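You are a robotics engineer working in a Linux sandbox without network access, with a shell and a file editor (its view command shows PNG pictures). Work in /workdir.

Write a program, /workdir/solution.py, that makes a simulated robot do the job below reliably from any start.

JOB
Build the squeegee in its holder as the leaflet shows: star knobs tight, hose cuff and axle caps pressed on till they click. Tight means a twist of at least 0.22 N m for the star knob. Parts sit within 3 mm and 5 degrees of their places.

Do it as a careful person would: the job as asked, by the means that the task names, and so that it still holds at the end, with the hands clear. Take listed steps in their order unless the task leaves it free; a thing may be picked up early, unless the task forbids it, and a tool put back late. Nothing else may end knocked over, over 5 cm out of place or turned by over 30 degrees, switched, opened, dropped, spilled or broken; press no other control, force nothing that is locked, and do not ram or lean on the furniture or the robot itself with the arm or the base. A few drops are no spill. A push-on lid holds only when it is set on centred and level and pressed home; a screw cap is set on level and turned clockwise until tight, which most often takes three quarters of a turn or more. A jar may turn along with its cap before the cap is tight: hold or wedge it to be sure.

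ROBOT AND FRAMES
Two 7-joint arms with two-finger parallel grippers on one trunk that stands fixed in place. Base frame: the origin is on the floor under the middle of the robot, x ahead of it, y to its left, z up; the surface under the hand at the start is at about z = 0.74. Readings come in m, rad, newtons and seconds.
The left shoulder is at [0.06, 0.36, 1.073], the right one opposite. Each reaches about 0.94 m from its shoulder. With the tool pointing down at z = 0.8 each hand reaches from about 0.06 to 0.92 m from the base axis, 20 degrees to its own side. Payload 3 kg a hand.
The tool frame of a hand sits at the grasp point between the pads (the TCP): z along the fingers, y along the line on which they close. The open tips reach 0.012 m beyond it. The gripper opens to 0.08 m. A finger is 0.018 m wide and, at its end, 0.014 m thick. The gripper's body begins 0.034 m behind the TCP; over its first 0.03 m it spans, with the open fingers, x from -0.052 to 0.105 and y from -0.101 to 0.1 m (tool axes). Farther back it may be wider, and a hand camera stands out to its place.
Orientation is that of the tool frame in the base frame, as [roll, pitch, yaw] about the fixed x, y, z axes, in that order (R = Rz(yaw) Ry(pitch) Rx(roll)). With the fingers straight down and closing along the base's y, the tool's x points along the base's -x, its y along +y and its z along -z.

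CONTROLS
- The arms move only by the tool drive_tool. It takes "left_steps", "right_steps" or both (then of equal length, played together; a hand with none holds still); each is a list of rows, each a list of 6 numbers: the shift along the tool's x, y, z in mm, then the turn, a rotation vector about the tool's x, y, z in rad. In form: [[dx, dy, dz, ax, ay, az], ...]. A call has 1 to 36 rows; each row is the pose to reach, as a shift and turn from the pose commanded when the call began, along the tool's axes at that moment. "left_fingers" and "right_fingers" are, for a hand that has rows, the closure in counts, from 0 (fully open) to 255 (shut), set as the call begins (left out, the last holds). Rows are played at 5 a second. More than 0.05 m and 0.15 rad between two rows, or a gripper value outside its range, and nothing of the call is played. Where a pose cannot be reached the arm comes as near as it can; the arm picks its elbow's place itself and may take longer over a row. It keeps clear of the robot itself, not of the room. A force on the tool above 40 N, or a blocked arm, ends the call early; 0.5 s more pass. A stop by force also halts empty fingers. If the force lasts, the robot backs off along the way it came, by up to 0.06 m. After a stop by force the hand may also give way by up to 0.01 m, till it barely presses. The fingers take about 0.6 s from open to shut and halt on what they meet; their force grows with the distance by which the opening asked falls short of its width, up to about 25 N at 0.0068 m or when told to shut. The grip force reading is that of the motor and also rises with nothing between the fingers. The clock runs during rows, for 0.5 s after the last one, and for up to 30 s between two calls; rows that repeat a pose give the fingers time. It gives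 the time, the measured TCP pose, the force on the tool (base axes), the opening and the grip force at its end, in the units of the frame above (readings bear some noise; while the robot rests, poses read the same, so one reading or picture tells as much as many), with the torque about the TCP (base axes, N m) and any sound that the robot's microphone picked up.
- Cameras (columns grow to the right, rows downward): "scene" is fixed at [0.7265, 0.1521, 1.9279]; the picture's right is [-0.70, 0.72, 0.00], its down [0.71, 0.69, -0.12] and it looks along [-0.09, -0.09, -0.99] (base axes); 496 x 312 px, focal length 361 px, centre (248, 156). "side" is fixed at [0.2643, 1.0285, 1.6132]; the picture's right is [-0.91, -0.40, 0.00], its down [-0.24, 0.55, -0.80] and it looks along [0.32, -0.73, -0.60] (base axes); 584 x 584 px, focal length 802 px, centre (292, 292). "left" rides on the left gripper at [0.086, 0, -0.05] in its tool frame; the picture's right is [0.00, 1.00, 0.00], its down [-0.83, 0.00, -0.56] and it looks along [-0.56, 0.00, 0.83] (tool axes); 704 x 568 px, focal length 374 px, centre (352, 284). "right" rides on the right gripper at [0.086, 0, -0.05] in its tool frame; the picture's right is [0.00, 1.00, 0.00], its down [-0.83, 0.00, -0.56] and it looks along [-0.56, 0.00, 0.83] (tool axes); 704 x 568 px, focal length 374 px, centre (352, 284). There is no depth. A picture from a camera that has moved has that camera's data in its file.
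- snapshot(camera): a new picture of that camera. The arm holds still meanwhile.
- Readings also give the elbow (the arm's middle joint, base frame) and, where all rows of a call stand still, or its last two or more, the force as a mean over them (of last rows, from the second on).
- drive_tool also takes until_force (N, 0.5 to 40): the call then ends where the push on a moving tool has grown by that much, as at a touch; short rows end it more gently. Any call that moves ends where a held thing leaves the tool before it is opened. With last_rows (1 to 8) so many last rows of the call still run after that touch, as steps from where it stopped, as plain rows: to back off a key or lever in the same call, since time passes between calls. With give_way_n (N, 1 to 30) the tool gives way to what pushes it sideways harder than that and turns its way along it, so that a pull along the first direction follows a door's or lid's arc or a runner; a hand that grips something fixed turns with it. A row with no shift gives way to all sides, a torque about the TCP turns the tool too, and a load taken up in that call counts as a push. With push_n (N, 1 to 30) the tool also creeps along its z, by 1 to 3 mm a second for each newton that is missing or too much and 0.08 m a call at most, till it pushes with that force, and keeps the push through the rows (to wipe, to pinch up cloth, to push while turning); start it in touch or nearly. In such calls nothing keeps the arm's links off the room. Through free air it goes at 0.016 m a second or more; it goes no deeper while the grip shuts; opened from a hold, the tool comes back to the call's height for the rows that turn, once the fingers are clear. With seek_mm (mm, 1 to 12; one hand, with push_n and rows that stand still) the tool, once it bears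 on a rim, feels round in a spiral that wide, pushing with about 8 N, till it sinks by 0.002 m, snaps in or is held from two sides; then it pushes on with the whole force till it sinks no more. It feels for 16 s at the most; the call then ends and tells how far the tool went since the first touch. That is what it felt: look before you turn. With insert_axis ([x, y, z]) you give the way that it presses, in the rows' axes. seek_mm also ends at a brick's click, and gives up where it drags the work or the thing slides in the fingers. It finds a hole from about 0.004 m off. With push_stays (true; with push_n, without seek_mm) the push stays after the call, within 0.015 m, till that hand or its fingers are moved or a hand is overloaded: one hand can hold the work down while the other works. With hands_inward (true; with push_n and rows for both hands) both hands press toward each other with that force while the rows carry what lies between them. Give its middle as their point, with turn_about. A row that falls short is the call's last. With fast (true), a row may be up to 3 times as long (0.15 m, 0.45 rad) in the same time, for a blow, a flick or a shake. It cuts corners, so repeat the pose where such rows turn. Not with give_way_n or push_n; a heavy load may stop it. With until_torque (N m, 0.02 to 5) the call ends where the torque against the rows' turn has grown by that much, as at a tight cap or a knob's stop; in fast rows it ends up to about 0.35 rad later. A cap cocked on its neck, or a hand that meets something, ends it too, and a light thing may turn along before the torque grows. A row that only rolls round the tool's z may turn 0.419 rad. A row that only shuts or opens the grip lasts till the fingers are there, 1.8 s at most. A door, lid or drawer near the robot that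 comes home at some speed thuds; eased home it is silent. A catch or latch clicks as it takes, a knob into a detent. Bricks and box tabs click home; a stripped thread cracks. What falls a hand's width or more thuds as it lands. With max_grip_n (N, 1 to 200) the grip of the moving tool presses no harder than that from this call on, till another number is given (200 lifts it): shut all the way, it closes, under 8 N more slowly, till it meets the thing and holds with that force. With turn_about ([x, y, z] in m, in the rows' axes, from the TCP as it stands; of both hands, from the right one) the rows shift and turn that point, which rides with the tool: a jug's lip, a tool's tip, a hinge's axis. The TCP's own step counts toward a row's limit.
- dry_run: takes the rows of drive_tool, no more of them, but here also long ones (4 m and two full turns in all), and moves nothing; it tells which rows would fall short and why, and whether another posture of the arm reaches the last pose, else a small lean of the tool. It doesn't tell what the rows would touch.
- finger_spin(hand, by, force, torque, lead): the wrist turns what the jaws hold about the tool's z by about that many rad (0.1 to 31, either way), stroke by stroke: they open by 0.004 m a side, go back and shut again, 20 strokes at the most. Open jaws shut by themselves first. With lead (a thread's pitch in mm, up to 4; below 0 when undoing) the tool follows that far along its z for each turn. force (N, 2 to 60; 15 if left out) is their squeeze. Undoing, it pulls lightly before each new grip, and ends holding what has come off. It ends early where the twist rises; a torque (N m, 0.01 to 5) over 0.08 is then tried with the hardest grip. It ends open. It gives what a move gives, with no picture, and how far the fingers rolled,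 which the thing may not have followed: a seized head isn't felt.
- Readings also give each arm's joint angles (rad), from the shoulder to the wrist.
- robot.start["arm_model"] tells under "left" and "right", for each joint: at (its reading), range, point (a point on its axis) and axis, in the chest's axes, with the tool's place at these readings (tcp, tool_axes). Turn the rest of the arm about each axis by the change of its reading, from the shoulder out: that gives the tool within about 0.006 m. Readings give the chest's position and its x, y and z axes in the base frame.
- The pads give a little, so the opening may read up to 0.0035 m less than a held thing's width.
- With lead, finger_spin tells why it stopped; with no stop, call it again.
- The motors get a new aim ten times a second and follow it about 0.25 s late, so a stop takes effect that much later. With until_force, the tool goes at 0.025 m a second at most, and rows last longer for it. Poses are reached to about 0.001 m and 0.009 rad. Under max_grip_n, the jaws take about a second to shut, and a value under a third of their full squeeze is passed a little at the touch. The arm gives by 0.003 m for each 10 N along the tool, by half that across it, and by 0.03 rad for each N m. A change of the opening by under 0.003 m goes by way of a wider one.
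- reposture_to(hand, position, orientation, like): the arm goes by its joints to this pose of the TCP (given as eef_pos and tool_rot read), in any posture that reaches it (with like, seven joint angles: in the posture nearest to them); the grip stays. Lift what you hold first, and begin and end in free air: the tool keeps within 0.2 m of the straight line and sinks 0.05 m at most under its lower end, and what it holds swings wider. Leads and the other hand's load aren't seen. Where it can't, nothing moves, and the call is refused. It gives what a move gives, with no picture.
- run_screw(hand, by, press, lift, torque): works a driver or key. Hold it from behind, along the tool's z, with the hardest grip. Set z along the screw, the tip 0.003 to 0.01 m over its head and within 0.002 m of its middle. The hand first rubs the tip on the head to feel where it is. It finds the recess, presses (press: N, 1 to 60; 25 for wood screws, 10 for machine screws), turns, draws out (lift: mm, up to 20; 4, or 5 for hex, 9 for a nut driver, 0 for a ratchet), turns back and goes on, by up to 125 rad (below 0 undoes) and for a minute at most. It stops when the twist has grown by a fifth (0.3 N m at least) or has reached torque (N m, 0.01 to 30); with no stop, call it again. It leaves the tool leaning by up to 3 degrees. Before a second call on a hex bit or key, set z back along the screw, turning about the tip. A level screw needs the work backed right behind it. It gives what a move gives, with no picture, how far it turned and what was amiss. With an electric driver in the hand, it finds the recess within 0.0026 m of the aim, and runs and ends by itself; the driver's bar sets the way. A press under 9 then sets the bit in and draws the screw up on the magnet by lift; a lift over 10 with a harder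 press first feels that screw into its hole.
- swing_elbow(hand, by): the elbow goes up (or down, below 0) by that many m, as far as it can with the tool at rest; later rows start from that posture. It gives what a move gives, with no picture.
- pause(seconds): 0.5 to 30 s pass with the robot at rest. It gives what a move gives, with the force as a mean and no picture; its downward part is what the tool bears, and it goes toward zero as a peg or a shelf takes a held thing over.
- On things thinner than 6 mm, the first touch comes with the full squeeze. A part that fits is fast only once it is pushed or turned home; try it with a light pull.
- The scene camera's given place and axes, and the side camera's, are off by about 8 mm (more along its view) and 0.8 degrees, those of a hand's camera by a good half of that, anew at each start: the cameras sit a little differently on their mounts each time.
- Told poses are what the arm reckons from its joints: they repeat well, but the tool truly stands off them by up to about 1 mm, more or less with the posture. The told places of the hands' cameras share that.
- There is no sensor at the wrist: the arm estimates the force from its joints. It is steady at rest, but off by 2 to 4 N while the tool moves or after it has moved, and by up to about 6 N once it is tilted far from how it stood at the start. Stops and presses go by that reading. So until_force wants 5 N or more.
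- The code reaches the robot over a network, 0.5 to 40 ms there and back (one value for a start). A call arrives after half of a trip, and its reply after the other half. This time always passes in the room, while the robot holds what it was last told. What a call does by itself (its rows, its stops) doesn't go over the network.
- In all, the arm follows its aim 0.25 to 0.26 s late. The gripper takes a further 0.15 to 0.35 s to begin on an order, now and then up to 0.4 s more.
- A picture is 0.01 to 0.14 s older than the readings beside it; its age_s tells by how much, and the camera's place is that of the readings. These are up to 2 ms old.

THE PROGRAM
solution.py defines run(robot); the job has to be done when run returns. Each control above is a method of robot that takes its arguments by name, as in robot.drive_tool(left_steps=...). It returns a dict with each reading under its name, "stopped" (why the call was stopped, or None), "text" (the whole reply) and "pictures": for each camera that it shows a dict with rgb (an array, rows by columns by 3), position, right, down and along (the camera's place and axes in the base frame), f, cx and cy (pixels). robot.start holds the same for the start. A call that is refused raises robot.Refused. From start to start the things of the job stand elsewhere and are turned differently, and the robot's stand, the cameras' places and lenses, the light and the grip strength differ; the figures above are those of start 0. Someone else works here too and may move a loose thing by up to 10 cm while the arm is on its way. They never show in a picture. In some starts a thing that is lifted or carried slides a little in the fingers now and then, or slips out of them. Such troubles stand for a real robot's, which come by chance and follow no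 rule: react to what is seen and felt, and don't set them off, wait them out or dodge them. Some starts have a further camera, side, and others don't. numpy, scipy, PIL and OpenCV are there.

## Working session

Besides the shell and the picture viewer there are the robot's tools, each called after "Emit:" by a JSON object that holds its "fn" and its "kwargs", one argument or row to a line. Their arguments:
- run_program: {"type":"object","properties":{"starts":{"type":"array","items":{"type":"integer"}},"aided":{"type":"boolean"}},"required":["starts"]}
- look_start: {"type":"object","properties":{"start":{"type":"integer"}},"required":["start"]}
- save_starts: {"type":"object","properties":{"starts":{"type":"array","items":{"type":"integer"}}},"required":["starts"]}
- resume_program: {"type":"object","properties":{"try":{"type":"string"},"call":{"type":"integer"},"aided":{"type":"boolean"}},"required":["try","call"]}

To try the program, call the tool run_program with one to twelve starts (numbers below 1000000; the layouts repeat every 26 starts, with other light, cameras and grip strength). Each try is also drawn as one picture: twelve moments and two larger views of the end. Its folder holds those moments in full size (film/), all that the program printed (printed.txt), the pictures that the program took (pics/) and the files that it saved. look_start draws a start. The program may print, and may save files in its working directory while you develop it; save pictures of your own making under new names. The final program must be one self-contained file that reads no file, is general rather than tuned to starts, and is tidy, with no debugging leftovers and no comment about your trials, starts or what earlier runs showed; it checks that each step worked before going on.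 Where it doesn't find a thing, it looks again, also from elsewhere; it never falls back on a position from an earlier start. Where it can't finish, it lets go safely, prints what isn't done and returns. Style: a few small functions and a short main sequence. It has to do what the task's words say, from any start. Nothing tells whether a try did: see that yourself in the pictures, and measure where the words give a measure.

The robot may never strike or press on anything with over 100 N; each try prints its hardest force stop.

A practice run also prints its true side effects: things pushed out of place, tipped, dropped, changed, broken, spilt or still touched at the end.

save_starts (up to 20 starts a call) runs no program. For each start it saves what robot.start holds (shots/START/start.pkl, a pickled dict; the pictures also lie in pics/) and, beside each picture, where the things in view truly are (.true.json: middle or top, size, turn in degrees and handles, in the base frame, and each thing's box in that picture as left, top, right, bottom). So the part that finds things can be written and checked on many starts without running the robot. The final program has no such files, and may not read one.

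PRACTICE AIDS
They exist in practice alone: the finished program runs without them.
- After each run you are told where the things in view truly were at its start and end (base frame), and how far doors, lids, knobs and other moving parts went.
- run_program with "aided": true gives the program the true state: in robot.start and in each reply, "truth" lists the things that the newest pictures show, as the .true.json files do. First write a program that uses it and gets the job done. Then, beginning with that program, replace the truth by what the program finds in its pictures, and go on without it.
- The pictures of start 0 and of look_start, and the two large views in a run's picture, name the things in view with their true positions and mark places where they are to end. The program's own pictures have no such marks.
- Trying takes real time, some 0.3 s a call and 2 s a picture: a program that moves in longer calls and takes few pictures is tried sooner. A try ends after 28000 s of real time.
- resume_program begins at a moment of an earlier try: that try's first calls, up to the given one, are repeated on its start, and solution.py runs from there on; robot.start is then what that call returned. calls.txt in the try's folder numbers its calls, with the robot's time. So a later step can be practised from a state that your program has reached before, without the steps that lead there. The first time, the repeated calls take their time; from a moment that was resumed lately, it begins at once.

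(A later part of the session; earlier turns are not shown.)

Emit:
{"fn": "run_program", "kwargs": {
  "starts": [28,55,58,33,37,40,43,44,48,50,39,38]
}}

```text
start 28: the program ran to its end; ended at 1231 s after 654 calls; force stops 0; side effects: none; picture: runs/024_start28/film.png
truly, at the start (base frame, m): notched rubber strip middle [0.657, 0.05, 0.764], turned -90.0 degrees; plain rubber strip middle [0.602, 0.009, 0.764], turned -89.0 degrees; clamp cover middle [0.732, 0.05, 0.744], turned -89.0 degrees; thick washer middle [0.701, 0.452, 0.744], turned 97.0 degrees; thick washer middle [0.699, 0.299, 0.744], turned -159.0 degrees; thick washer middle [0.753, -0.154, 0.744], turned -166.0 degrees; thick washer middle [0.808, -0.173, 0.744], turned 161.0 degrees; flanged bush middle [0.68, 0.369, 0.75], turned -52.0 degrees; bumper wheel middle [0.863, 0.296, 0.748], turned 87.0 degrees; flanged bush middle [0.812, -0.469, 0.75], turned -88.0 degrees; bumper wheel middle [0.638, -0.324, 0.748], turned 83.0 degrees; neck seal middle [0.671, 0.517, 0.744], turned 124.0 degrees; debris grid middle [0.856, -0.302, 0.749], turned 169.0 degrees; star knob middle [0.783, 0.385, 0.753], turned -180.0 degrees; star knob middle [0.614, 0.29, 0.753], turned 18.0 degrees; star knob middle [0.766, -0.23, 0.753], turned -34.0 degrees
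truly, at the end (base frame, m): notched rubber strip middle [0.839, 0.051, 0.777], turned -90.0 degrees; plain rubber strip middle [0.795, 0.052, 0.777], turned -90.0 degrees; clamp cover middle [0.816, 0.05, 0.805], turned -90.0 degrees; thick washer middle [0.82, 0.185, 0.814], turned 75.0 degrees; thick washer middle [0.808, 0.11, 0.814], turned -166.0 degrees; thick washer middle [0.808, -0.01, 0.814], turned -158.0 degrees; thick washer middle [0.82, -0.085, 0.814], turned -173.0 degrees; flanged bush middle [0.841, 0.255, 0.802], turned -22.0 degrees; bumper wheel middle [0.841, 0.255, 0.803], turned 89.0 degrees; flanged bush middle [0.841, -0.156, 0.802], turned -109.0 degrees; bumper wheel middle [0.841, -0.156, 0.803], turned 35.0 degrees; neck seal middle [0.804, 0.05, 0.814], turned 78.0 degrees; debris grid middle [0.804, 0.05, 0.839], turned -162.0 degrees; star knob middle [0.782, 0.392, 0.753], turned 179.0 degrees; star knob middle [0.614, 0.29, 0.753], turned 18.0 degrees; star knob middle [0.766, -0.23, 0.753], turned -34.0 degrees
The squeegee is built.
real s 1698 cpu 102

start 55: the program ran to its end; ended at 1216 s after 635 calls; force stops 0; side effects: none; picture: runs/024_start55/film.png
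truly, at the start (base frame, m): notched rubber strip middle [0.657, 0.1, 0.764], turned -90.0 degrees; plain rubber strip middle [0.612, 0.1, 0.764], turned -90.0 degrees; clamp cover middle [0.736, 0.115, 0.744], turned -90.0 degrees; thick washer middle [0.565, 0.209, 0.744], turned 2.0 degrees; thick washer middle [0.728, 0.344, 0.744], turned 105.0 degrees; thick washer middle [0.616, -0.223, 0.744], turned -87.0 degrees; thick washer middle [0.565, 0.023, 0.744], turned 123.0 degrees; flanged bush middle [0.639, 0.404, 0.75], turned -17.0 degrees; bumper wheel middle [0.636, 0.475, 0.748], turned 63.0 degrees; flanged bush middle [0.917, -0.152, 0.75], turned -53.0 degrees; bumper wheel middle [0.738, -0.157, 0.748], turned 79.0 degrees; neck seal middle [0.755, 0.494, 0.744], turned 173.0 degrees; debris grid middle [0.675, -0.272, 0.749], turned 45.0 degrees; star knob middle [0.834, 0.427, 0.753], turned 42.0 degrees; star knob middle [0.618, 0.342, 0.753], turned 58.0 degrees; star knob middle [0.658, -0.141, 0.753], turned 110.0 degrees
truly, at the end (base frame, m): notched rubber strip middle [0.84, 0.101, 0.777], turned -90.0 degrees; plain rubber strip middle [0.795, 0.101, 0.777], turned -90.0 degrees; clamp cover middle [0.817, 0.1, 0.805], turned -90.0 degrees; thick washer middle [0.808, 0.16, 0.814], turned 7.0 degrees; thick washer middle [0.821, 0.235, 0.814], turned 89.0 degrees; thick washer middle [0.82, -0.035, 0.814], turned -71.0 degrees; thick washer middle [0.808, 0.04, 0.814], turned 123.0 degrees; flanged bush middle [0.841, 0.305, 0.802], turned 6.0 degrees; bumper wheel middle [0.841, 0.305, 0.803], turned 101.0 degrees; flanged bush middle [0.841, -0.105, 0.802], turned -12.0 degrees; bumper wheel middle [0.841, -0.105, 0.803],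 turned 18.0 degrees; neck seal middle [0.804, 0.099, 0.814], turned 147.0 degrees; debris grid middle [0.805, 0.1, 0.839], turned 68.0 degrees; star knob middle [0.834, 0.426, 0.753], turned 45.0 degrees; star knob middle [0.618, 0.342, 0.753], turned 58.0 degrees; star knob middle [0.658, -0.141, 0.753], turned 110.0 degrees
The squeegee is built.
real s 1589 cpu 112

start 58: the program ran to its end; ended at 1376 s after 680 calls; force stops 0; side effects: wj sq plain on the floor; picture: runs/024_start58/film.png
truly, at the start (base frame, m): notched rubber strip middle [0.657, -0.05, 0.764], turned -90.0 degrees; plain rubber strip middle [0.595, -0.014, 0.764], turned -87.0 degrees; clamp cover middle [0.738, -0.101, 0.744], turned -87.0 degrees; thick washer middle [0.873, 0.298, 0.744], turned 22.0 degrees; thick washer middle [0.691, 0.285, 0.744], turned 141.0 degrees; thick washer middle [0.696, -0.309, 0.744], turned -10.0 degrees; thick washer middle [0.889, -0.301, 0.744], turned -24.0 degrees; flanged bush middle [0.668, 0.398, 0.75], turned -179.0 degrees; bumper wheel middle [0.809, 0.215, 0.748], turned 153.0 degrees; flanged bush middle [0.599, -0.241, 0.75], turned -167.0 degrees; bumper wheel middle [0.84, -0.428, 0.748], turned 111.0 degrees; neck seal middle [0.606, 0.41, 0.744], turned 139.0 degrees; debris grid middle [0.645, -0.26, 0.749], turned -139.0 degrees; star knob middle [0.828, 0.395, 0.753], turned -174.0 degrees; star knob middle [0.692, 0.223, 0.753], turned -19.0 degrees; star knob middle [0.662, -0.403, 0.753], turned 35.0 degrees
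truly, at the end (base frame, m): notched rubber strip middle [0.84, -0.05, 0.777], turned -90.0 degrees; plain rubber strip middle [0.504, 0.641, 0.016], turned -64.0 degrees; clamp cover middle [0.817, -0.05, 0.804], turned -90.0 degrees; thick washer middle [0.82, 0.085, 0.813], turned 16.0 degrees; thick washer middle [0.808, 0.01, 0.811], turned 122.0 degrees; thick washer middle [0.821, -0.185, 0.813], turned -3.0 degrees; thick washer middle [0.808, -0.11, 0.811], turned -68.0 degrees; flanged bush middle [0.84, 0.155, 0.802], turned -145.0 degrees; bumper wheel middle [0.84, 0.155, 0.803], turned -144.0 degrees; flanged bush middle [0.841, -0.256, 0.802], turned 151.0 degrees; bumper wheel middle [0.84, -0.256, 0.803], turned 47.0 degrees; neck seal middle [0.805, -0.05, 0.812], turned 98.0 degrees; debris grid middle [0.805, -0.051, 0.839], turned -125.0 degrees; star knob middle [0.655, 0.0, 0.753], turned 156.0 degrees; star knob middle [0.691, 0.222, 0.753], turned -19.0 degrees; star knob middle [0.662, -0.403, 0.753], turned 35.0 degrees
The squeegee is built.
real s 1845 cpu 150

start 33: the program ran to its end; ended at 1380 s after 692 calls; force stops 0; side effects: none; picture: runs/024_start33/film.png
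truly, at the start (base frame, m): notched rubber strip middle [0.657, 0.0, 0.764], turned -90.0 degrees; plain rubber strip middle [0.603, 0.0, 0.764], turned -91.0 degrees; clamp cover middle [0.72, 0.0, 0.744], turned -90.0 degrees; thick washer middle [0.662, 0.407, 0.744], turned -56.0 degrees; thick washer middle [0.743, 0.229, 0.744], turned -98.0 degrees; thick washer middle [0.723, -0.206, 0.744], turned -110.0 degrees; thick washer middle [0.684, -0.416, 0.744], turned 73.0 degrees; flanged bush middle [0.695, 0.502, 0.75], turned 145.0 degrees; bumper wheel middle [0.737, 0.291, 0.748], turned 170.0 degrees; flanged bush middle [0.59, -0.24, 0.75], turned -2.0 degrees; bumper wheel middle [0.645, -0.55, 0.748], turned 162.0 degrees; neck seal middle [0.844, 0.27, 0.744], turned 53.0 degrees; debris grid middle [0.824, -0.223, 0.749], turned 90.0 degrees; star knob middle [0.781, 0.403, 0.753], turned 110.0 degrees; star knob middle [0.599, 0.463, 0.753], turned -95.0 degrees; star knob middle [0.898, -0.257, 0.753], turned -88.0 degrees
truly, at the end (base frame, m): notched rubber strip middle [0.84, 0.0, 0.777], turned -90.0 degrees; plain rubber strip middle [0.796, 0.001, 0.777], turned -90.0 degrees; clamp cover middle [0.816, 0.0, 0.805], turned -90.0 degrees; thick washer middle [0.82, 0.135, 0.814], turned -76.0 degrees; thick washer middle [0.808, 0.06, 0.814], turned -32.0 degrees; thick washer middle [0.807, -0.06, 0.814], turned -102.0 degrees; thick washer middle [0.82, -0.134, 0.814], turned 95.0 degrees; flanged bush middle [0.84, 0.205, 0.802], turned 163.0 degrees; bumper wheel middle [0.84, 0.205, 0.803], turned -142.0 degrees; flanged bush middle [0.84, -0.205, 0.802], turned -47.0 degrees; bumper wheel middle [0.84, -0.205, 0.803], turned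 134.0 degrees; neck seal middle [0.805, 0.0, 0.814], turned 44.0 degrees; debris grid middle [0.805, 0.0, 0.839], turned 56.0 degrees; star knob middle [0.654, 0.101, 0.753], turned 77.0 degrees; star knob middle [0.655, 0.0, 0.753], turned -132.0 degrees; star knob middle [0.716, -0.479, 0.753], turned -94.0 degrees
The squeegee is built.
real s 1965 cpu 105

start 37: the program ran to its end; ended at 1547 s after 764 calls; force stops 1, the hardest at 40 N; side effects: none; picture: runs/024_start37/film.png
truly, at the start (base frame, m): notched rubber strip middle [0.657, 0.05, 0.764], turned -90.0 degrees; plain rubber strip middle [0.602, 0.059, 0.764], turned -92.0 degrees; clamp cover middle [0.72, 0.05, 0.744], turned -90.0 degrees; thick washer middle [0.839, 0.263, 0.744], turned 72.0 degrees; thick washer middle [0.769, 0.469, 0.744], turned -2.0 degrees; thick washer middle [0.815, -0.18, 0.744], turned -139.0 degrees; thick washer middle [0.668, -0.181, 0.744], turned -109.0 degrees; flanged bush middle [0.72, 0.38, 0.75], turned -144.0 degrees; bumper wheel middle [0.822, 0.407, 0.748], turned -2.0 degrees; flanged bush middle [0.581, -0.248, 0.75], turned 125.0 degrees; bumper wheel middle [0.751, -0.421, 0.748], turned 128.0 degrees; neck seal middle [0.69, 0.46, 0.744], turned -167.0 degrees; debris grid middle [0.633, -0.466, 0.749], turned -69.0 degrees; star knob middle [0.814, 0.317, 0.753], turned 163.0 degrees; star knob middle [0.69, 0.301, 0.753], turned -174.0 degrees; star knob middle [0.893, -0.31, 0.753], turned -86.0 degrees
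truly, at the end (base frame, m): notched rubber strip middle [0.839, 0.051, 0.777], turned -90.0 degrees; plain rubber strip middle [0.795, 0.051, 0.777], turned -90.0 degrees; clamp cover middle [0.817, 0.05, 0.805], turned -90.0 degrees; thick washer middle [0.808, 0.11, 0.814], turned 89.0 degrees; thick washer middle [0.82, 0.185, 0.814], turned -23.0 degrees; thick washer middle [0.808, -0.01, 0.814], turned -170.0 degrees; thick washer middle [0.82, -0.085, 0.814], turned -110.0 degrees; flanged bush middle [0.841, 0.255, 0.802], turned -119.0 degrees; bumper wheel middle [0.841, 0.255, 0.803], turned 40.0 degrees; flanged bush middle [0.84, -0.156, 0.802], turned 71.0 degrees; bumper wheel middle [0.841, -0.156, 0.803], turned 84.0 degrees; neck seal middle [0.805, 0.049, 0.814], turned 151.0 degrees; debris grid middle [0.805, 0.05, 0.839], turned -24.0 degrees; star knob middle [0.678, 0.559, 0.753], turned -162.0 degrees; star knob middle [0.687, 0.301, 0.753], turned 178.0 degrees; star knob middle [0.893, -0.31, 0.753], turned -86.0 degrees
The squeegee is built.
real s 2173 cpu 177

start 40: the program ran to its end; ended at 2931 s after 1329 calls; force stops 12, the hardest at 55 N; side effects: none; picture: runs/024_start40/film.png
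truly, at the start (base frame, m): notched rubber strip middle [0.655, 0.063, 0.764], turned -90.0 degrees; plain rubber strip middle [0.595, 0.055, 0.764], turned -87.0 degrees; clamp cover middle [0.731, 0.041, 0.744], turned -91.0 degrees; thick washer middle [0.881, 0.316, 0.744], turned 23.0 degrees; thick washer middle [0.765, 0.272, 0.744], turned 125.0 degrees; thick washer middle [0.719, -0.42, 0.744], turned -83.0 degrees; thick washer middle [0.673, -0.353, 0.744], turned -149.0 degrees; flanged bush middle [0.815, 0.312, 0.75], turned 137.0 degrees; bumper wheel middle [0.67, 0.317, 0.748], turned -5.0 degrees; flanged bush middle [0.728, -0.303, 0.75], turned 145.0 degrees; bumper wheel middle [0.875, -0.282, 0.748], turned -70.0 degrees; neck seal middle [0.76, 0.566, 0.744], turned -2.0 degrees; debris grid middle [0.603, -0.355, 0.749], turned -62.0 degrees; star knob middle [0.75, 0.353, 0.753], turned -168.0 degrees; star knob middle [0.731, 0.422, 0.753], turned 86.0 degrees; star knob middle [0.788, -0.283, 0.753], turned 47.0 degrees
truly, at the end (base frame, m): notched rubber strip middle [0.656, -0.065, 0.764], turned -88.0 degrees; plain rubber strip middle [0.598, 0.048, 0.764], turned -85.0 degrees; clamp cover middle [0.723, 0.042, 0.744], turned -89.0 degrees; thick washer middle [0.914, 0.17, 0.744], turned -17.0 degrees; thick washer middle [0.765, 0.272, 0.744], turned 125.0 degrees; thick washer middle [0.719, -0.42, 0.744], turned -83.0 degrees; thick washer middle [0.673, -0.353, 0.744], turned -149.0 degrees; flanged bush middle [0.843, 0.319, 0.75], turned -34.0 degrees; bumper wheel middle [0.854, 0.268, 0.753], turned -68.0 degrees; flanged bush middle [0.839, -0.275, 0.75], turned -151.0 degrees; bumper wheel middle [0.84, -0.205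, 0.748], turned 118.0 degrees; neck seal middle [0.777, 0.065, 0.762], turned -77.0 degrees; debris grid middle [0.779, 0.066, 0.757], turned -29.0 degrees; star knob middle [0.75, 0.353, 0.753], turned -168.0 degrees; star knob middle [0.732, 0.425, 0.753], turned 86.0 degrees; star knob middle [0.787, -0.284, 0.753], turned 47.0 degrees
The squeegee is built.
real s 3141 cpu 403

start 43: the program ran to its end; ended at 1537 s after 763 calls; force stops 0; side effects: none; picture: runs/024_start43/film.png
truly, at the start (base frame, m): notched rubber strip middle [0.657, 0.15, 0.764], turned -90.0 degrees; plain rubber strip middle [0.612, 0.15, 0.764], turned -90.0 degrees; clamp cover middle [0.74, 0.144, 0.744], turned -87.0 degrees; thick washer middle [0.787, 0.617, 0.744], turned 29.0 degrees; thick washer middle [0.568, 0.233, 0.744], turned -173.0 degrees; thick washer middle [0.639, -0.074, 0.744], turned -54.0 degrees; thick washer middle [0.804, -0.09, 0.744], turned 173.0 degrees; flanged bush middle [0.649, 0.373, 0.75], turned -85.0 degrees; bumper wheel middle [0.892, 0.287, 0.748], turned 20.0 degrees; flanged bush middle [0.873, -0.265, 0.75], turned 38.0 degrees; bumper wheel middle [0.831, -0.164, 0.748], turned -52.0 degrees; neck seal middle [0.648, 0.539, 0.744], turned 64.0 degrees; debris grid middle [0.608, -0.235, 0.749], turned -93.0 degrees; star knob middle [0.704, 0.395, 0.753], turned -20.0 degrees; star knob middle [0.72, 0.472, 0.753], turned 175.0 degrees; star knob middle [0.755, -0.289, 0.753], turned 42.0 degrees
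truly, at the end (base frame, m): notched rubber strip middle [0.839, 0.149, 0.777], turned -90.0 degrees; plain rubber strip middle [0.796, 0.151, 0.777], turned -90.0 degrees; clamp cover middle [0.817, 0.149, 0.805], turned -90.0 degrees; thick washer middle [0.82, 0.284, 0.814], turned 6.0 degrees; thick washer middle [0.807, 0.209, 0.814], turned -174.0 degrees; thick washer middle [0.808, 0.09, 0.814], turned -32.0 degrees; thick washer middle [0.821, 0.014, 0.814], turned -180.0 degrees; flanged bush middle [0.84, 0.355, 0.802], turned -59.0 degrees; bumper wheel middle [0.84, 0.355, 0.803], turned 90.0 degrees; flanged bush middle [0.841, -0.055, 0.802], turned 63.0 degrees; bumper wheel middle [0.841, -0.055, 0.803], turned -57.0 degrees; neck seal middle [0.805, 0.15, 0.814], turned 34.0 degrees; debris grid middle [0.805, 0.15, 0.839], turned -65.0 degrees; star knob middle [0.704, 0.395, 0.753], turned -20.0 degrees; star knob middle [0.719, 0.473, 0.753], turned 174.0 degrees; star knob middle [0.755, -0.289, 0.753], turned 42.0 degrees
The squeegee is built.
real s 2233 cpu 116

start 44: the program ran to its end; ended at 1364 s after 670 calls; force stops 0; side effects: none; picture: runs/024_start44/film.png
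truly, at the start (base frame, m): notched rubber strip middle [0.655, 0.063, 0.764], turned -89.0 degrees; plain rubber strip middle [0.575, 0.063, 0.764], turned -90.0 degrees; clamp cover middle [0.72, 0.05, 0.744], turned -90.0 degrees; thick washer middle [0.786, 0.387, 0.744], turned 4.0 degrees; thick washer middle [0.645, 0.408, 0.744], turned -180.0 degrees; thick washer middle [0.632, -0.141, 0.744], turned 76.0 degrees; thick washer middle [0.621, -0.215, 0.744], turned 22.0 degrees; flanged bush middle [0.751, 0.581, 0.75], turned -173.0 degrees; bumper wheel middle [0.841, 0.303, 0.748], turned -133.0 degrees; flanged bush middle [0.642, -0.39, 0.75], turned 119.0 degrees; bumper wheel middle [0.721, -0.259, 0.748], turned -158.0 degrees; neck seal middle [0.74, 0.312, 0.744], turned -92.0 degrees; debris grid middle [0.77, -0.151, 0.749], turned 174.0 degrees; star knob middle [0.713, 0.252, 0.753], turned 8.0 degrees; star knob middle [0.623, 0.348, 0.753], turned 84.0 degrees; star knob middle [0.687, -0.164, 0.753], turned -29.0 degrees
truly, at the end (base frame, m): notched rubber strip middle [0.839, 0.05, 0.777], turned -90.0 degrees; plain rubber strip middle [0.795, 0.051, 0.777], turned -90.0 degrees; clamp cover middle [0.816, 0.05, 0.805], turned -90.0 degrees; thick washer middle [0.808, 0.11, 0.814], turned -10.0 degrees; thick washer middle [0.821, 0.185, 0.814], turned 157.0 degrees; thick washer middle [0.808, -0.01, 0.814], turned 84.0 degrees; thick washer middle [0.82, -0.086, 0.814], turned 22.0 degrees; flanged bush middle [0.84, 0.255, 0.802], turned -158.0 degrees; bumper wheel middle [0.84, 0.254, 0.803], turned -137.0 degrees; flanged bush middle [0.841, -0.156, 0.802], turned 89.0 degrees; bumper wheel middle [0.84, -0.156, 0.803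], turned 148.0 degrees; neck seal middle [0.805, 0.05, 0.814], turned -101.0 degrees; debris grid middle [0.805, 0.049, 0.839], turned -176.0 degrees; star knob middle [0.713, 0.252, 0.753], turned 8.0 degrees; star knob middle [0.619, 0.349, 0.753], turned 96.0 degrees; star knob middle [0.687, -0.164, 0.753], turned -29.0 degrees
The squeegee is built.
real s 1855 cpu 111

start 48: the program ran to its end; ended at 1256 s after 671 calls; force stops 0; side effects: none; picture: runs/024_start48/film.png
truly, at the start (base frame, m): notched rubber strip middle [0.657, 0.1, 0.764], turned -90.0 degrees; plain rubber strip middle [0.612, 0.1, 0.764], turned -90.0 degrees; clamp cover middle [0.73, 0.084, 0.744], turned -89.0 degrees; thick washer middle [0.841, 0.321, 0.744], turned -154.0 degrees; thick washer middle [0.774, 0.5, 0.744], turned -112.0 degrees; thick washer middle [0.57, 0.028, 0.744], turned 89.0 degrees; thick washer middle [0.605, -0.178, 0.744], turned 99.0 degrees; flanged bush middle [0.928, 0.392, 0.75], turned 171.0 degrees; bumper wheel middle [0.713, 0.369, 0.748], turned -76.0 degrees; flanged bush middle [0.801, -0.197, 0.75], turned 26.0 degrees; bumper wheel middle [0.703, -0.149, 0.748], turned 37.0 degrees; neck seal middle [0.674, 0.451, 0.744], turned 154.0 degrees; debris grid middle [0.743, -0.214, 0.749], turned 177.0 degrees; star knob middle [0.608, 0.433, 0.753], turned -94.0 degrees; star knob middle [0.878, 0.48, 0.753], turned 85.0 degrees; star knob middle [0.611, -0.24, 0.753], turned -94.0 degrees
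truly, at the end (base frame, m): notched rubber strip middle [0.84, 0.101, 0.777], turned -90.0 degrees; plain rubber strip middle [0.796, 0.099, 0.777], turned -90.0 degrees; clamp cover middle [0.817, 0.099, 0.805], turned -90.0 degrees; thick washer middle [0.808, 0.16, 0.814], turned 163.0 degrees; thick washer middle [0.82, 0.235, 0.814], turned -135.0 degrees; thick washer middle [0.809, 0.04, 0.814], turned 89.0 degrees; thick washer middle [0.821, -0.036, 0.814], turned 109.0 degrees; flanged bush middle [0.84, 0.305, 0.802], turned 92.0 degrees; bumper wheel middle [0.84, 0.304, 0.803], turned -35.0 degrees; flanged bush middle [0.841, -0.105, 0.802], turned -19.0 degrees; bumper wheel middle [0.842, -0.105, 0.803], turned -27.0 degrees; neck seal middle [0.805, 0.1, 0.814], turned 132.0 degrees; debris grid middle [0.805, 0.1, 0.839], turned -81.0 degrees; star knob middle [0.608, 0.433, 0.753], turned -94.0 degrees; star knob middle [0.879, 0.48, 0.753], turned 86.0 degrees; star knob middle [0.611, -0.24, 0.753], turned -94.0 degrees
The squeegee is built.
real s 1773 cpu 108

start 50: the program ran to its end; ended at 1365 s after 707 calls; force stops 0; side effects: none; picture: runs/024_start50/film.png
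truly, at the start (base frame, m): notched rubber strip middle [0.707, 0.15, 0.764], turned -90.0 degrees; plain rubber strip middle [0.662, 0.15, 0.764], turned -90.0 degrees; clamp cover middle [0.781, 0.159, 0.744], turned -91.0 degrees; thick washer middle [0.848, 0.434, 0.744], turned 48.0 degrees; thick washer middle [0.689, 0.493, 0.744], turned 114.0 degrees; thick washer middle [0.75, -0.268, 0.744], turned -10.0 degrees; thick washer middle [0.691, -0.163, 0.744], turned -100.0 degrees; flanged bush middle [0.643, 0.382, 0.75], turned 138.0 degrees; bumper wheel middle [0.92, 0.462, 0.748], turned 21.0 degrees; flanged bush middle [0.657, -0.3, 0.75], turned -23.0 degrees; bumper wheel middle [0.762, -0.16, 0.748], turned -82.0 degrees; neck seal middle [0.793, 0.431, 0.744], turned -93.0 degrees; debris grid middle [0.63, -0.157, 0.749], turned -29.0 degrees; star knob middle [0.718, 0.38, 0.753], turned -75.0 degrees; star knob middle [0.75, 0.598, 0.753], turned 168.0 degrees; star knob middle [0.71, -0.073, 0.753], turned 20.0 degrees
truly, at the end (base frame, m): notched rubber strip middle [0.889, 0.152, 0.777], turned -90.0 degrees; plain rubber strip middle [0.846, 0.151, 0.777], turned -90.0 degrees; clamp cover middle [0.867, 0.15, 0.805], turned -90.0 degrees; thick washer middle [0.858, 0.209, 0.814], turned 41.0 degrees; thick washer middle [0.871, 0.284, 0.814], turned 99.0 degrees; thick washer middle [0.871, 0.014, 0.814], turned 30.0 degrees; thick washer middle [0.859, 0.09, 0.814], turned -78.0 degrees; flanged bush middle [0.891, 0.355, 0.802], turned 171.0 degrees; bumper wheel middle [0.891, 0.354, 0.803], turned 36.0 degrees; flanged bush middle [0.891, -0.055, 0.802], turned 1.0 degrees; bumper wheel middle [0.891, -0.055, 0.803],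 turned -67.0 degrees; neck seal middle [0.855, 0.15, 0.814], turned -103.0 degrees; debris grid middle [0.855, 0.15, 0.839], turned -2.0 degrees; star knob middle [0.719, 0.38, 0.753], turned -75.0 degrees; star knob middle [0.751, 0.597, 0.753], turned 168.0 degrees; star knob middle [0.71, -0.073, 0.753], turned 20.0 degrees
The squeegee is built.
real s 2110 cpu 107

start 39: the program ran to its end; ended at 1337 s after 685 calls; force stops 0; side effects: none; picture: runs/024_start39/film.png
truly, at the start (base frame, m): notched rubber strip middle [0.707, 0.0, 0.764], turned -90.0 degrees; plain rubber strip middle [0.662, 0.0, 0.764], turned -90.0 degrees; clamp cover middle [0.788, 0.011, 0.744], turned -94.0 degrees; thick washer middle [0.847, 0.213, 0.744], turned 169.0 degrees; thick washer middle [0.727, 0.393, 0.744], turned -31.0 degrees; thick washer middle [0.866, -0.272, 0.744], turned -151.0 degrees; thick washer middle [0.827, -0.414, 0.744], turned 71.0 degrees; flanged bush middle [0.827, 0.449, 0.75], turned -114.0 degrees; bumper wheel middle [0.735, 0.265, 0.748], turned 138.0 degrees; flanged bush middle [0.696, -0.413, 0.75], turned -80.0 degrees; bumper wheel middle [0.779, -0.312, 0.748], turned -148.0 degrees; neck seal middle [0.834, 0.361, 0.744], turned 57.0 degrees; debris grid middle [0.648, -0.255, 0.749], turned 101.0 degrees; star knob middle [0.729, 0.45, 0.753], turned -43.0 degrees; star knob middle [0.653, 0.216, 0.753], turned -104.0 degrees; star knob middle [0.766, -0.204, 0.753], turned 102.0 degrees
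truly, at the end (base frame, m): notched rubber strip middle [0.888, -0.001, 0.777], turned -90.0 degrees; plain rubber strip middle [0.845, 0.0, 0.777], turned -90.0 degrees; clamp cover middle [0.867, 0.0, 0.805], turned -90.0 degrees; thick washer middle [0.858, 0.06, 0.814], turned -176.0 degrees; thick washer middle [0.871, 0.134, 0.814], turned -74.0 degrees; thick washer middle [0.858, -0.061, 0.814], turned -152.0 degrees; thick washer middle [0.871, -0.136, 0.814], turned 93.0 degrees; flanged bush middle [0.89, 0.204, 0.802], turned -155.0 degrees; bumper wheel middle [0.89, 0.204, 0.803], turned 67.0 degrees; flanged bush middle [0.891, -0.206, 0.802], turned -48.0 degrees; bumper wheel middle [0.891, -0.206, 0.803], turned -122.0 degrees; neck seal middle [0.854, -0.001, 0.814], turned 40.0 degrees; debris grid middle [0.855, -0.001, 0.839], turned 116.0 degrees; star knob middle [0.705, 0.0, 0.753], turned -80.0 degrees; star knob middle [0.651, 0.217, 0.753], turned -106.0 degrees; star knob middle [0.766, -0.204, 0.753], turned 102.0 degrees
The squeegee is built.
real s 1849 cpu 111

start 38: the program ran to its end; ended at 2719 s after 1297 calls; force stops 0; side effects: none; picture: runs/024_start38/film.png
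truly, at the start (base frame, m): notched rubber strip middle [0.707, 0.05, 0.764], turned -90.0 degrees; plain rubber strip middle [0.639, 0.037, 0.764], turned -88.0 degrees; clamp cover middle [0.779, 0.048, 0.744], turned -89.0 degrees; thick washer middle [0.828, 0.319, 0.744], turned -8.0 degrees; thick washer middle [0.834, 0.381, 0.744], turned 23.0 degrees; thick washer middle [0.707, -0.518, 0.744], turned 178.0 degrees; thick washer middle [0.658, -0.407, 0.744], turned -120.0 degrees; flanged bush middle [0.873, 0.446, 0.75], turned -38.0 degrees; bumper wheel middle [0.756, 0.333, 0.748], turned 22.0 degrees; flanged bush middle [0.684, -0.338, 0.75], turned -159.0 degrees; bumper wheel middle [0.881, -0.455, 0.748], turned 100.0 degrees; neck seal middle [0.781, 0.451, 0.744], turned 35.0 degrees; debris grid middle [0.766, -0.303, 0.749], turned -121.0 degrees; star knob middle [0.656, 0.367, 0.753], turned 106.0 degrees; star knob middle [0.664, 0.261, 0.753], turned 71.0 degrees; star knob middle [0.761, -0.197, 0.753], turned -49.0 degrees
truly, at the end (base frame, m): notched rubber strip middle [0.888, 0.05, 0.777], turned -90.0 degrees; plain rubber strip middle [0.627, 0.041, 0.756], turned -103.0 degrees; clamp cover middle [0.718, 0.048, 0.744], turned -87.0 degrees; thick washer middle [0.871, 0.185, 0.804], turned -11.0 degrees; thick washer middle [0.87, 0.184, 0.796], turned 10.0 degrees; thick washer middle [0.707, -0.518, 0.744], turned 178.0 degrees; thick washer middle [0.705, 0.0, 0.753], turned -84.0 degrees; flanged bush middle [0.891, 0.255, 0.802], turned -5.0 degrees; bumper wheel middle [0.891, 0.254, 0.803], turned -47.0 degrees; flanged bush middle [0.891, -0.155, 0.802], turned -133.0 degrees; bumper wheel middle [0.88, -0.456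, 0.748], turned 101.0 degrees; neck seal middle [0.855, 0.05, 0.803], turned 6.0 degrees; debris grid middle [0.855, 0.05, 0.839], turned -98.0 degrees; star knob middle [0.704, 0.099, 0.762], turned 99.0 degrees; star knob middle [0.668, 0.263, 0.753], turned 70.0 degrees; star knob middle [0.761, -0.197, 0.753], turned -49.0 degrees
The squeegee is built.
real s 2969 cpu 353
```

```bash
cd /workdir && cat tools/sb.py && cat tools/tr.sh && python3 tools/sb.py runs/024_* | cut -c1-260 | head -120
```

```text
"""compact list of setbacks per run"""
import sys,re
for d in sys.argv[1:]:
    out=[]; step=''
    for l in open(d+'/trace.txt'):
        m=re.match(r'\[(\d+) c(\d+) v(-?\d+) \d+\] (.*)',l)
        if not m: 
            if 'Error' in l: out.append(l.strip()[:80])
            continue
        t,c,v,r=m.groups()
        if r.startswith('STEP'): step=r.split()[1]+r.split()[-1]
        elif r.startswith('LOOSE'): out.append('n='+r.split()[1])
        elif 'Setback' in r:
            r=r.split('Setback: ')[1].rstrip('.')
            for a,b in (('has slid in the fingers','slid'),('is not where it was','moved'),('did not go home','nothome'),("can't get at",'noplan'),('struck','struck'),('missed','missed'),('did not go on','noton'),('did not click','noclick'),('was found','notfound'),('was not found','notfound'),("don't fit",'nofit'),('was stopped','STOPPED'),('did not enter','noenter'),('not tighten','nottight')):
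                if a in r: r=b
            out.append(f'{step}:{r[:30]}@c{c}v{v}')
        elif 'GAVE UP' in r: out.append('X')
        elif 'thud' in r: out.append(f'thud@c{c}')
        elif 'passed its limit' in r: out.append(f'40N@c{c}')
        elif 'leaves' in r or 'left the' in r: out.append(f'lost@c{c}')
    s=[]; last=None
    for o in out:
        k=o.split('@')[0]
        if k==last: s[-1]+='+'
        else: s.append(o)
        last=k
    print(d.split('start')[1],' '.join(s))
#!/bin/bash
# tools/tr.sh RUNDIR [from-call] : compact trace
d=$(ls -d /workdir/runs/$(printf %03d $1 2>/dev/null)_* 2>/dev/null | head -1); [ -d /workdir/runs/$1 ] && d=/workdir/runs/$1
awk -v a=${2:-0} -v b=${3:-99999} '{c=substr($2,2)+0; if ($1 !~ /^\[/ || (c>=a && c<=b)) print}' $d/trace.txt | sed -e 's/np.float64//g' -e 's/, /,/g' | cut -c1-${W:-260}
28 n=17 6washer:slid@c160v38 7knob:slid@c197v44+++ X 8knob:slid@c271v56+++ X 9knob:slid@c345v68+++ X 10knob:slid@c419v80+++ X
33 n=17 7knob:slid@c189v42+++ X 8knob:slid@c264v54+++ X 9knob:slid@c341v66+++ X 10knob:slid@c444v80+++ X
37 n=17 40N@c60 0clear_body:missed@c61v16 0clear_body:struck@c75v18+ 0clear_body:moved@c124v27 1strip:struck@c150v34 7knob:slid@c286v59+++ X 8knob:slid@c359v71+++ X 9knob:slid@c432v82+++ X 10knob:slid@c510v94+++ X lost@c667 15bush:STOPPED@c667v117
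38 n=17 0strip:noenter@c45v16 lost@c59 0strip:STOPPED@c59v18 0strip:notfound@c69v22+ X 2cover:struck@c104v32+++ X 3washer:missed@c151v41+ 3washer:struck@c307v84+ X 4washer:struck@c403v112+++ X 5washer:struck@c569v158+ 5washer:moved@c597v164 5washer:struck@c607
39 n=17 7knob:moved@c172v42 7knob:slid@c187v45++ X 8knob:slid@c242v54+++ X 9knob:slid@c314v66+++ X 10knob:slid@c401v79+++ X lost@c532 14bush:STOPPED@c532v98 17wheel:nothome@c619v111
40 n=17 0clear_body:struck@c47v15 0clear_body:missed@c68v18 40N@c71+ 0clear_body:STOPPED@c72v18 40N@c74+ 0clear_body:moved@c87v21 0strip:noenter@c105v25+++ X 1strip:struck@c171v36+++ X 2cover:the cover lies too near the bo@c208v45+++ X 3washer:missed@c265v58 4
43 n=17 0clear_body:struck@c41v14 2cover:slid@c105v28 7knob:slid@c205v46+++ X 8knob:slid@c282v58+++ X 9knob:slid@c359v70+++ X 10knob:slid@c437v82+++ X 17wheel:nothome@c636v112++
44 n=17 7knob:slid@c188v42+++ X 8knob:slid@c265v54+++ X 9knob:slid@c340v66+++ X 10knob:slid@c416v78+++ X 12seal:slid@c514v93
48 n=17 1strip:noenter@c69v24 4washer:moved@c143v39 7knob:slid@c215v51+++ X 8knob:slid@c288v63+++ X 9knob:slid@c363v75+++ X 10knob:slid@c437v87+++ X
50 n=17 7knob:slid@c164v40+++ X 8knob:slid@c245v55+++ X 9knob:slid@c320v67+++ X 10knob:slid@c393v79+++ X 16wheel:nothome@c583v107+
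55 n=17 7knob:slid@c187v42+++ X 8knob:slid@c261v54+++ X 9knob:slid@c333v66+++ X 10knob:slid@c409v78+++ X
58 n=17 thud@c42 0strip:STOPPED@c42v15 thud@c43 0strip:notfound@c52v19++ X 7knob:slid@c192v49++ 7knob:moved@c249v59 X 8knob:slid@c262v62+++ X 9knob:slid@c333v74+++ X 10knob:slid@c429v87+++ X lost@c622 17wheel:STOPPED@c622v115
```

```bash
cd /workdir && grep -h "HELD star" runs/024_*/trace.txt | cut -c1-120 | awk 'NR%9==0' | head -30; cat tools/pics.py; W=230 tools/tr.sh 024_start55 175 195
```

```text
[649 c345 v68 915] HELD star knob 0.16 [-0.5, -0.1, 0.3, -0.1, -4.7, 16.8]
[412 c208 v45 624] HELD star knob 0.22 [-2.1, -0.2, 0.7, -0.4, -13.5, 11.5]
[751 c377 v72 980] HELD star knob 0.11 [0.6, 0.0, -1.0, 0.4, 8.8, -0.5]
[721 c340 v68 945] HELD star knob 0.06 [-0.2, -0.0, -0.1, -0.1, -4.5, 12.1]
[1061 c510 v94 1300] HELD star knob 0.16 [0.7, -1.0, -0.2, 0.9, -2.5, -7.5]
[1632 c771 v200 1920] HELD star knob 0.07 [0.1, 0.1, -0.2, -0.2, 0.5, 1.3]
[2027 c957 v228 2328] HELD star knob 0.06 [0.9, 0.3, -1.1, -0.4, -0.3, 5.5]
[599 c314 v66 812] HELD star knob 0.13 [1.5, -0.1, -1.3, -0.3, -2.9, 5.0]
[823 c367 v88 1091] HELD star knob 0.18 [-1.7, -0.3, 1.4, 1.0, 1.5, -0.7]
[1129 c530 v115 1406] HELD star knob 0.08 [0.8, 0.9, -1.2, -0.1, -7.3, 8.3]
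[525 c264 v55 750] HELD star knob 0.19 [-1.9, -0.1, 1.1, 0.0, 13.1, -0.2]
[885 c437 v82 1121] HELD star knob 0.15 [0.2, -0.1, -0.3, -0.7, 9.6, 27.4]
[593 c283 v57 865] HELD star knob 0.15 [-2.1, -0.2, 1.0, -0.2, 11.5, -1.4]
[969 c455 v84 1262] HELD star knob 0.06 [0.6, 0.6, 0.3, -0.4, 0.8, 3.0]
[652 c344 v72 916] HELD star knob 0.06 [-1.2, -0.4, 0.6, 0.3, -3.5, -8.6]
[322 c164 v40 550] HELD star knob 0.19 [-1.4, 0.0, 0.5, 0.6, 5.2, 16.4]
[651 c338 v70 910] HELD star knob 0.05 [-0.0, 0.8, 0.0, -0.3, 5.5, 5.2]
[442 c224 v48 661] HELD star knob 0.17 [-1.3, 0.2, 0.5, 0.4, -4.8, -3.4]
[752 c389 v75 979] HELD star knob 0.16 [0.5, 0.1, -0.4, -0.5, 4.0, -10.7]
[587 c279 v65 873] HELD star knob 0.1 [0.8, 0.0, -0.9, 0.0, 10.0, -3.6]
[1002 c469 v93 1305] HELD star knob 0.08 [0.3, -0.4, -0.1, 0.1, -3.5, -4.6]
"""tools/pics.py RUN cols zoom size start:view ... -> crops round the last fitted part"""
import sys; sys.path.insert(0,'/workdir/tools')
from off import *
run,cols,zoom,sz=int(sys.argv[1]),int(sys.argv[2]),float(sys.argv[3]),int(sys.argv[4]); ims=[]; logs={}
for a in sys.argv[5:]:
    s,i,*which=a.split(':'); i=int(i)
    if s not in logs: logs[s]=load(f'/workdir/runs/{run:03d}_start{s}')
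    e=logs[s][i]; v=view_of(e); fits=[(n,p) for n,_,p,_ in e['fits'] if n!='body']
    if which: fits=[f for f in fits if which[0] in f[0]]
    if e['tag']=='look_at_bench' and not which: fits=[]
    fits=fits[-1:] if which else list({n:(n,p) for n,p in fits}.values())
    c=v.project(apply(fits[0][1],[0,0,KINDS[fits[0][0]].height/2])) if fits and zoom>.75 else (352,284 if zoom<=.75 else 400)
    im=draw(v,fits,zoom,(*c,sz)); cv2.putText(im,f"{s}:{i} {e['tag']}",(4,16),0,0.5,(255,0,255),2); ims.append(im)
tile(ims,cols)
[356 c175 v39 564] r let_go>go 4   p [0.8197,-0.0359,0.8758] miss [0.6,-0.7,-0.3,1.7,1.0,0.4] F [-0.2,0.6,1.0] T [0.05,-0.07,0.09] w 0.029 0.2 
[356 c176 v40 566] ONBODY is_seated thick washer 0.91 [0.4,-0.3,-0.2,0.9,3.7,14.1]
[356 c176 v40 566] STEP 7 star knob
[356 c176 v40 566] MARK before 7 star knob 176
[356 c176 v40 566] PLAN star knob  [0.8351 0.4268] 0.22 left lean 0.10 put 0.1 0 1.26
[360 c177 v40 569] r travel>go 17   p [0.68,-0.5106,0.9987] miss [0.0,-0.6,-1.3,-0.8,1.7,0.3] F [-0.5,0.6,0.3] T [-0.11,0.09,-0.03] w 0.029 0.1 
[364 c178 v40 572] l travel>go 13 w>0.0500  p [0.8351,0.4279,0.8059] miss [0.3,1.0,-0.6,0.8,1.9,2.5] F [-2.2,0.7,-0.9] T [0.01,-0.23,-0.12] w 0.0502 0.1 
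[365 c179 v40 573] l trim>go 3 w>0.0500  p [0.8342,0.4268,0.8071] miss [-0.6,-0.1,0.6,0.8,1.9,2.5] F [-2.0,1.1,-0.9] T [-0.18,-0.12,-0.13] w 0.0502 0.0 
[366 c180 v40 574] l approach>trim 2   p [0.8356,0.4267,0.8056] miss [0.2,-0.3,-0.4,-1.8,-2.7,-1.1] F [-1.2,0.8,-0.9] T [-0.07,-0.12,-0.11] w 0.0502 0.0 
[366 c181 v41 576] PLAN star knob  [0.8345 0.4271] 0.22 left lean 0.10 put 0.1 0 1.26
[368 c182 v41 578] l trim>go 3 w>0.0500  p [0.8338,0.4267,0.7837] miss [-0.4,-0.5,0.4,-2.6,-4.5,-3.9] F [-0.6,0.3,-1.7] T [0.02,-0.24,-0.26] w 0.0502 0.0 
[369 c183 v41 579] l approach>trim 2   p [0.8343,0.4273,0.7826] miss [-0.4,-0.3,-0.2,-0.2,-1.0,-0.5] F [-1.3,0.6,-1.9] T [0.01,-0.18,-0.19] w 0.0502 0.1 
[369 c183 v41 579] GRASP star knob cost 0.01 play 16 slide 0
[371 c184 v41 581] l grasp>feel 7  {'until_force': 6} p [0.8342,0.4267,0.762] miss [-0.0,-0.5,0.2,-0.8,-0.8,-1.8] F [-0.9,1.0,-2.5] T [-0.18,-0.02,0.02] w 0.0502 0.0 
[373 c185 v41 582] l take>grip 1 w>0.0000 {'max_grip_n': 200} p [0.8342,0.4266,0.7618] miss [-0.0,-0.6,0.0,-0.8,-0.8,-1.8] F [-1.0,1.3,-2.8] T [-0.12,-0.11,0.04] w 0.0337 21.0 
[376 c186 v41 586] l carry>go 15   p [0.8072,0.2228,0.8729] miss [-0.4,-0.3,0.6,2.4,-1.9,2.4] F [-1.0,-0.5,-1.9] T [0.03,-0.08,-0.03] w 0.0337 20.7 
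[376 c187 v42 588] HELD star knob 0.17 [0.4,0.3,-0.2,-0.2,-2.5,-4.6]
[376 c187 v42 588] PRINT Setback: the star knob has slid in the fingers.
[378 c188 v42 590] l put_back>feel 4  {'until_force': 30} p [0.8073,0.2226,0.8832] miss [-0.3,-0.5,0.9,2.4,-1.9,0.4] F [-1.1,-0.3,-2.3] T [0.1,0.08,-0.06] w 0.0337 21.1 
[380 c189 v42 592] l put_back>feel 6  {'until_force': 15} p [0.807,0.2223,0.9] miss [-0.6,-0.8,0.0,2.4,-1.9,0.4] F [-1.0,-0.1,-1.2] T [0.02,0.03,-0.18] w 0.0337 20.8 
[383 c190 v42 596] l travel>go 15   p [0.8336,0.4269,0.7817] miss [-0.6,-0.3,-0.1,-4.1,-2.2,4.9] F [-1.1,0.8,-1.2] T [0.08,-0.03,-0.16] w 0.0337 20.9 
[385 c191 v42 598] l put_back>feel 8  {'until_force': 6} p [0.8336,0.4272,0.7624] miss [-0.6,0.0,0.1,-4.1,-2.2,-4.1] F [-0.7,0.8,-0.3] T [-0.08,0.01,-0.05] w 0.0337 20.9 
[386 c192 v42 599] l let_go>grip 1 w>0.0417 {'max_grip_n': 200} p [0.8342,0.427,0.7623] miss [-0.0,-0.2,0.0,-4.1,-2.2,-2.1] F [-0.7,0.9,-0.7] T [-0.01,0.01,-0.04] w 0.0419 0.1 
[388 c193 v42 600] l let_go>go 4   p [0.8337,0.4268,0.8123] miss [-0.5,-0.4,0.0,-4.1,-2.2,-2.1] F [-0.5,-0.3,-1.0] T [0.01,-0.09,-0.11] w 0.0419 0.0 
[390 c194 v42 602] l travel>go 10 w>0.0800  p [0.7722,0.4268,0.9404] miss [-0.3,-0.0,-0.0,1.5,-3.0,-4.4] F [-1.8,-0.7,0.1] T [0.14,-0.03,-0.12] w 0.0799 0.0 
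[390 c195 v43 606] PLAN star knob  [0.8348 0.4268] 0.23 left lean 0.10 put 0.1 0 1.26
```

```bash
cd /workdir && cat tools/off.py | head -60; python3 tools/pics.py 24 3 2 220 55:42:knob 28:44:knob 33:42:knob 39:45:knob 44:42:knob 50:40:knob
```

```text
"""offline access to the program's code and to the views of a run"""
import glob,pickle,sys,os,json
from PIL import Image
exec(''.join(open(f).read() for f in sorted(glob.glob('/workdir/src/*.py'))))
np.set_printoptions(precision=4,suppress=True,linewidth=200)
KINDS={k.name:k for k in (PLAIN,NOTCHED,COVER)+ROUND}
def mm(p): return np.round(untwist(p)*1000,1).tolist()
class Fake: pass
def rundir(r):
    r=str(r)
    return r if os.path.isdir(r) and '/' in r else sorted(glob.glob(f'/workdir/runs/{int(r):03d}_*'))[0]
def load(r):
    d=rundir(r); log=pickle.load(open(d+'/log.pkl','rb'))
    files=[f for f in sorted(glob.glob(d+'/pics/*.png'),key=lambda f:int(os.path.basename(f).split('_')[0])) if not os.path.basename(f).startswith('000') and f.endswith(('left.png','right.png'))]
    files=files[len(files)-len(log):]
    for e,f in zip(log,files): e['file']=f
    return log
def view_of(e,mount=None):
    h=Fake(); h.mount=e['mount'] if mount is None else mount; h.pose=e['tcp']; h.width=e['width']; h.gain=e['gain']
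    return View(dict(e,rgb=np.array(Image.open(e['file']).convert('RGB'))),h)
def draw(v,fits,zoom=1.0,crop=None):
    im=np.clip(v.rgb,0,255).astype(np.uint8)
    M=np.array([[zoom,0,0],[0,zoom,0]],float); size=(int(704*zoom),int(568*zoom))
    if crop is not None: M[:,2]=crop[2]/2-zoom*np.array(crop[:2]); size=(crop[2],crop[2])
    im=cv2.warpAffine(im,M,size,flags=cv2.INTER_CUBIC) if zoom>=1 or crop is not None else cv2.resize(im,size,interpolation=cv2.INTER_AREA)
    for name,pose in fits:
        k=KINDS.get(name); p,n=(outline if k else slot_edges)(v,k,pose); uv=v.project(apply(pose,p)); uv=uv[v.shows(uv)]
        for q in np.round(uv@M[:,:2].T+M[:,2]).astype(int):
            if 0<=q[0]<size[0]-1 and 0<=q[1]<size[1]-1: im[q[1]:q[1]+1+(zoom>=.7),q[0]:q[0]+1+(zoom>=.7)]=(255,0,255) if k else (0,255,0)
    return im
def tile(ims,cols,f='/tmp/a.png'):
    ims=list(ims)
    while len(ims)%cols: ims.append(ims[0]*0)
    Image.fromarray(np.vstack([np.hstack(ims[i:i+cols]) for i in range(0,len(ims),cols)])).save(f)
if __name__=='__main__':
    log=load(sys.argv[1]); cols=int(sys.argv[2]); zoom=float(sys.argv[3]); idx=[]
    for a in sys.argv[4:]: idx+=list(range(*map(int,a.split(':')))) if ':' in a else [int(a)]
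    ims=[]
    for i in idx or range(len(log)):
        if i>=len(log): break
        e=log[i]; v=view_of(e); last={}
        for n,_,p,s in e['fits']: last[n]=p
        crop=None
        if zoom>1.5:
            ps=[(n,p) for n,p in last.items() if n!='body']
            crop=(*(v.project(apply(ps[-1][1],[0,0,KINDS[ps[-1][0]].height/2])) if ps else (352,400)),int(os.environ.get('SZ',360)))
        im=draw(v,last.items(),zoom,crop); cv2.putText(im,f"{i} {e['tag']}",(4,16),0,0.5,(255,0,255),2); ims.append(im)
    tile(ims,cols)
```

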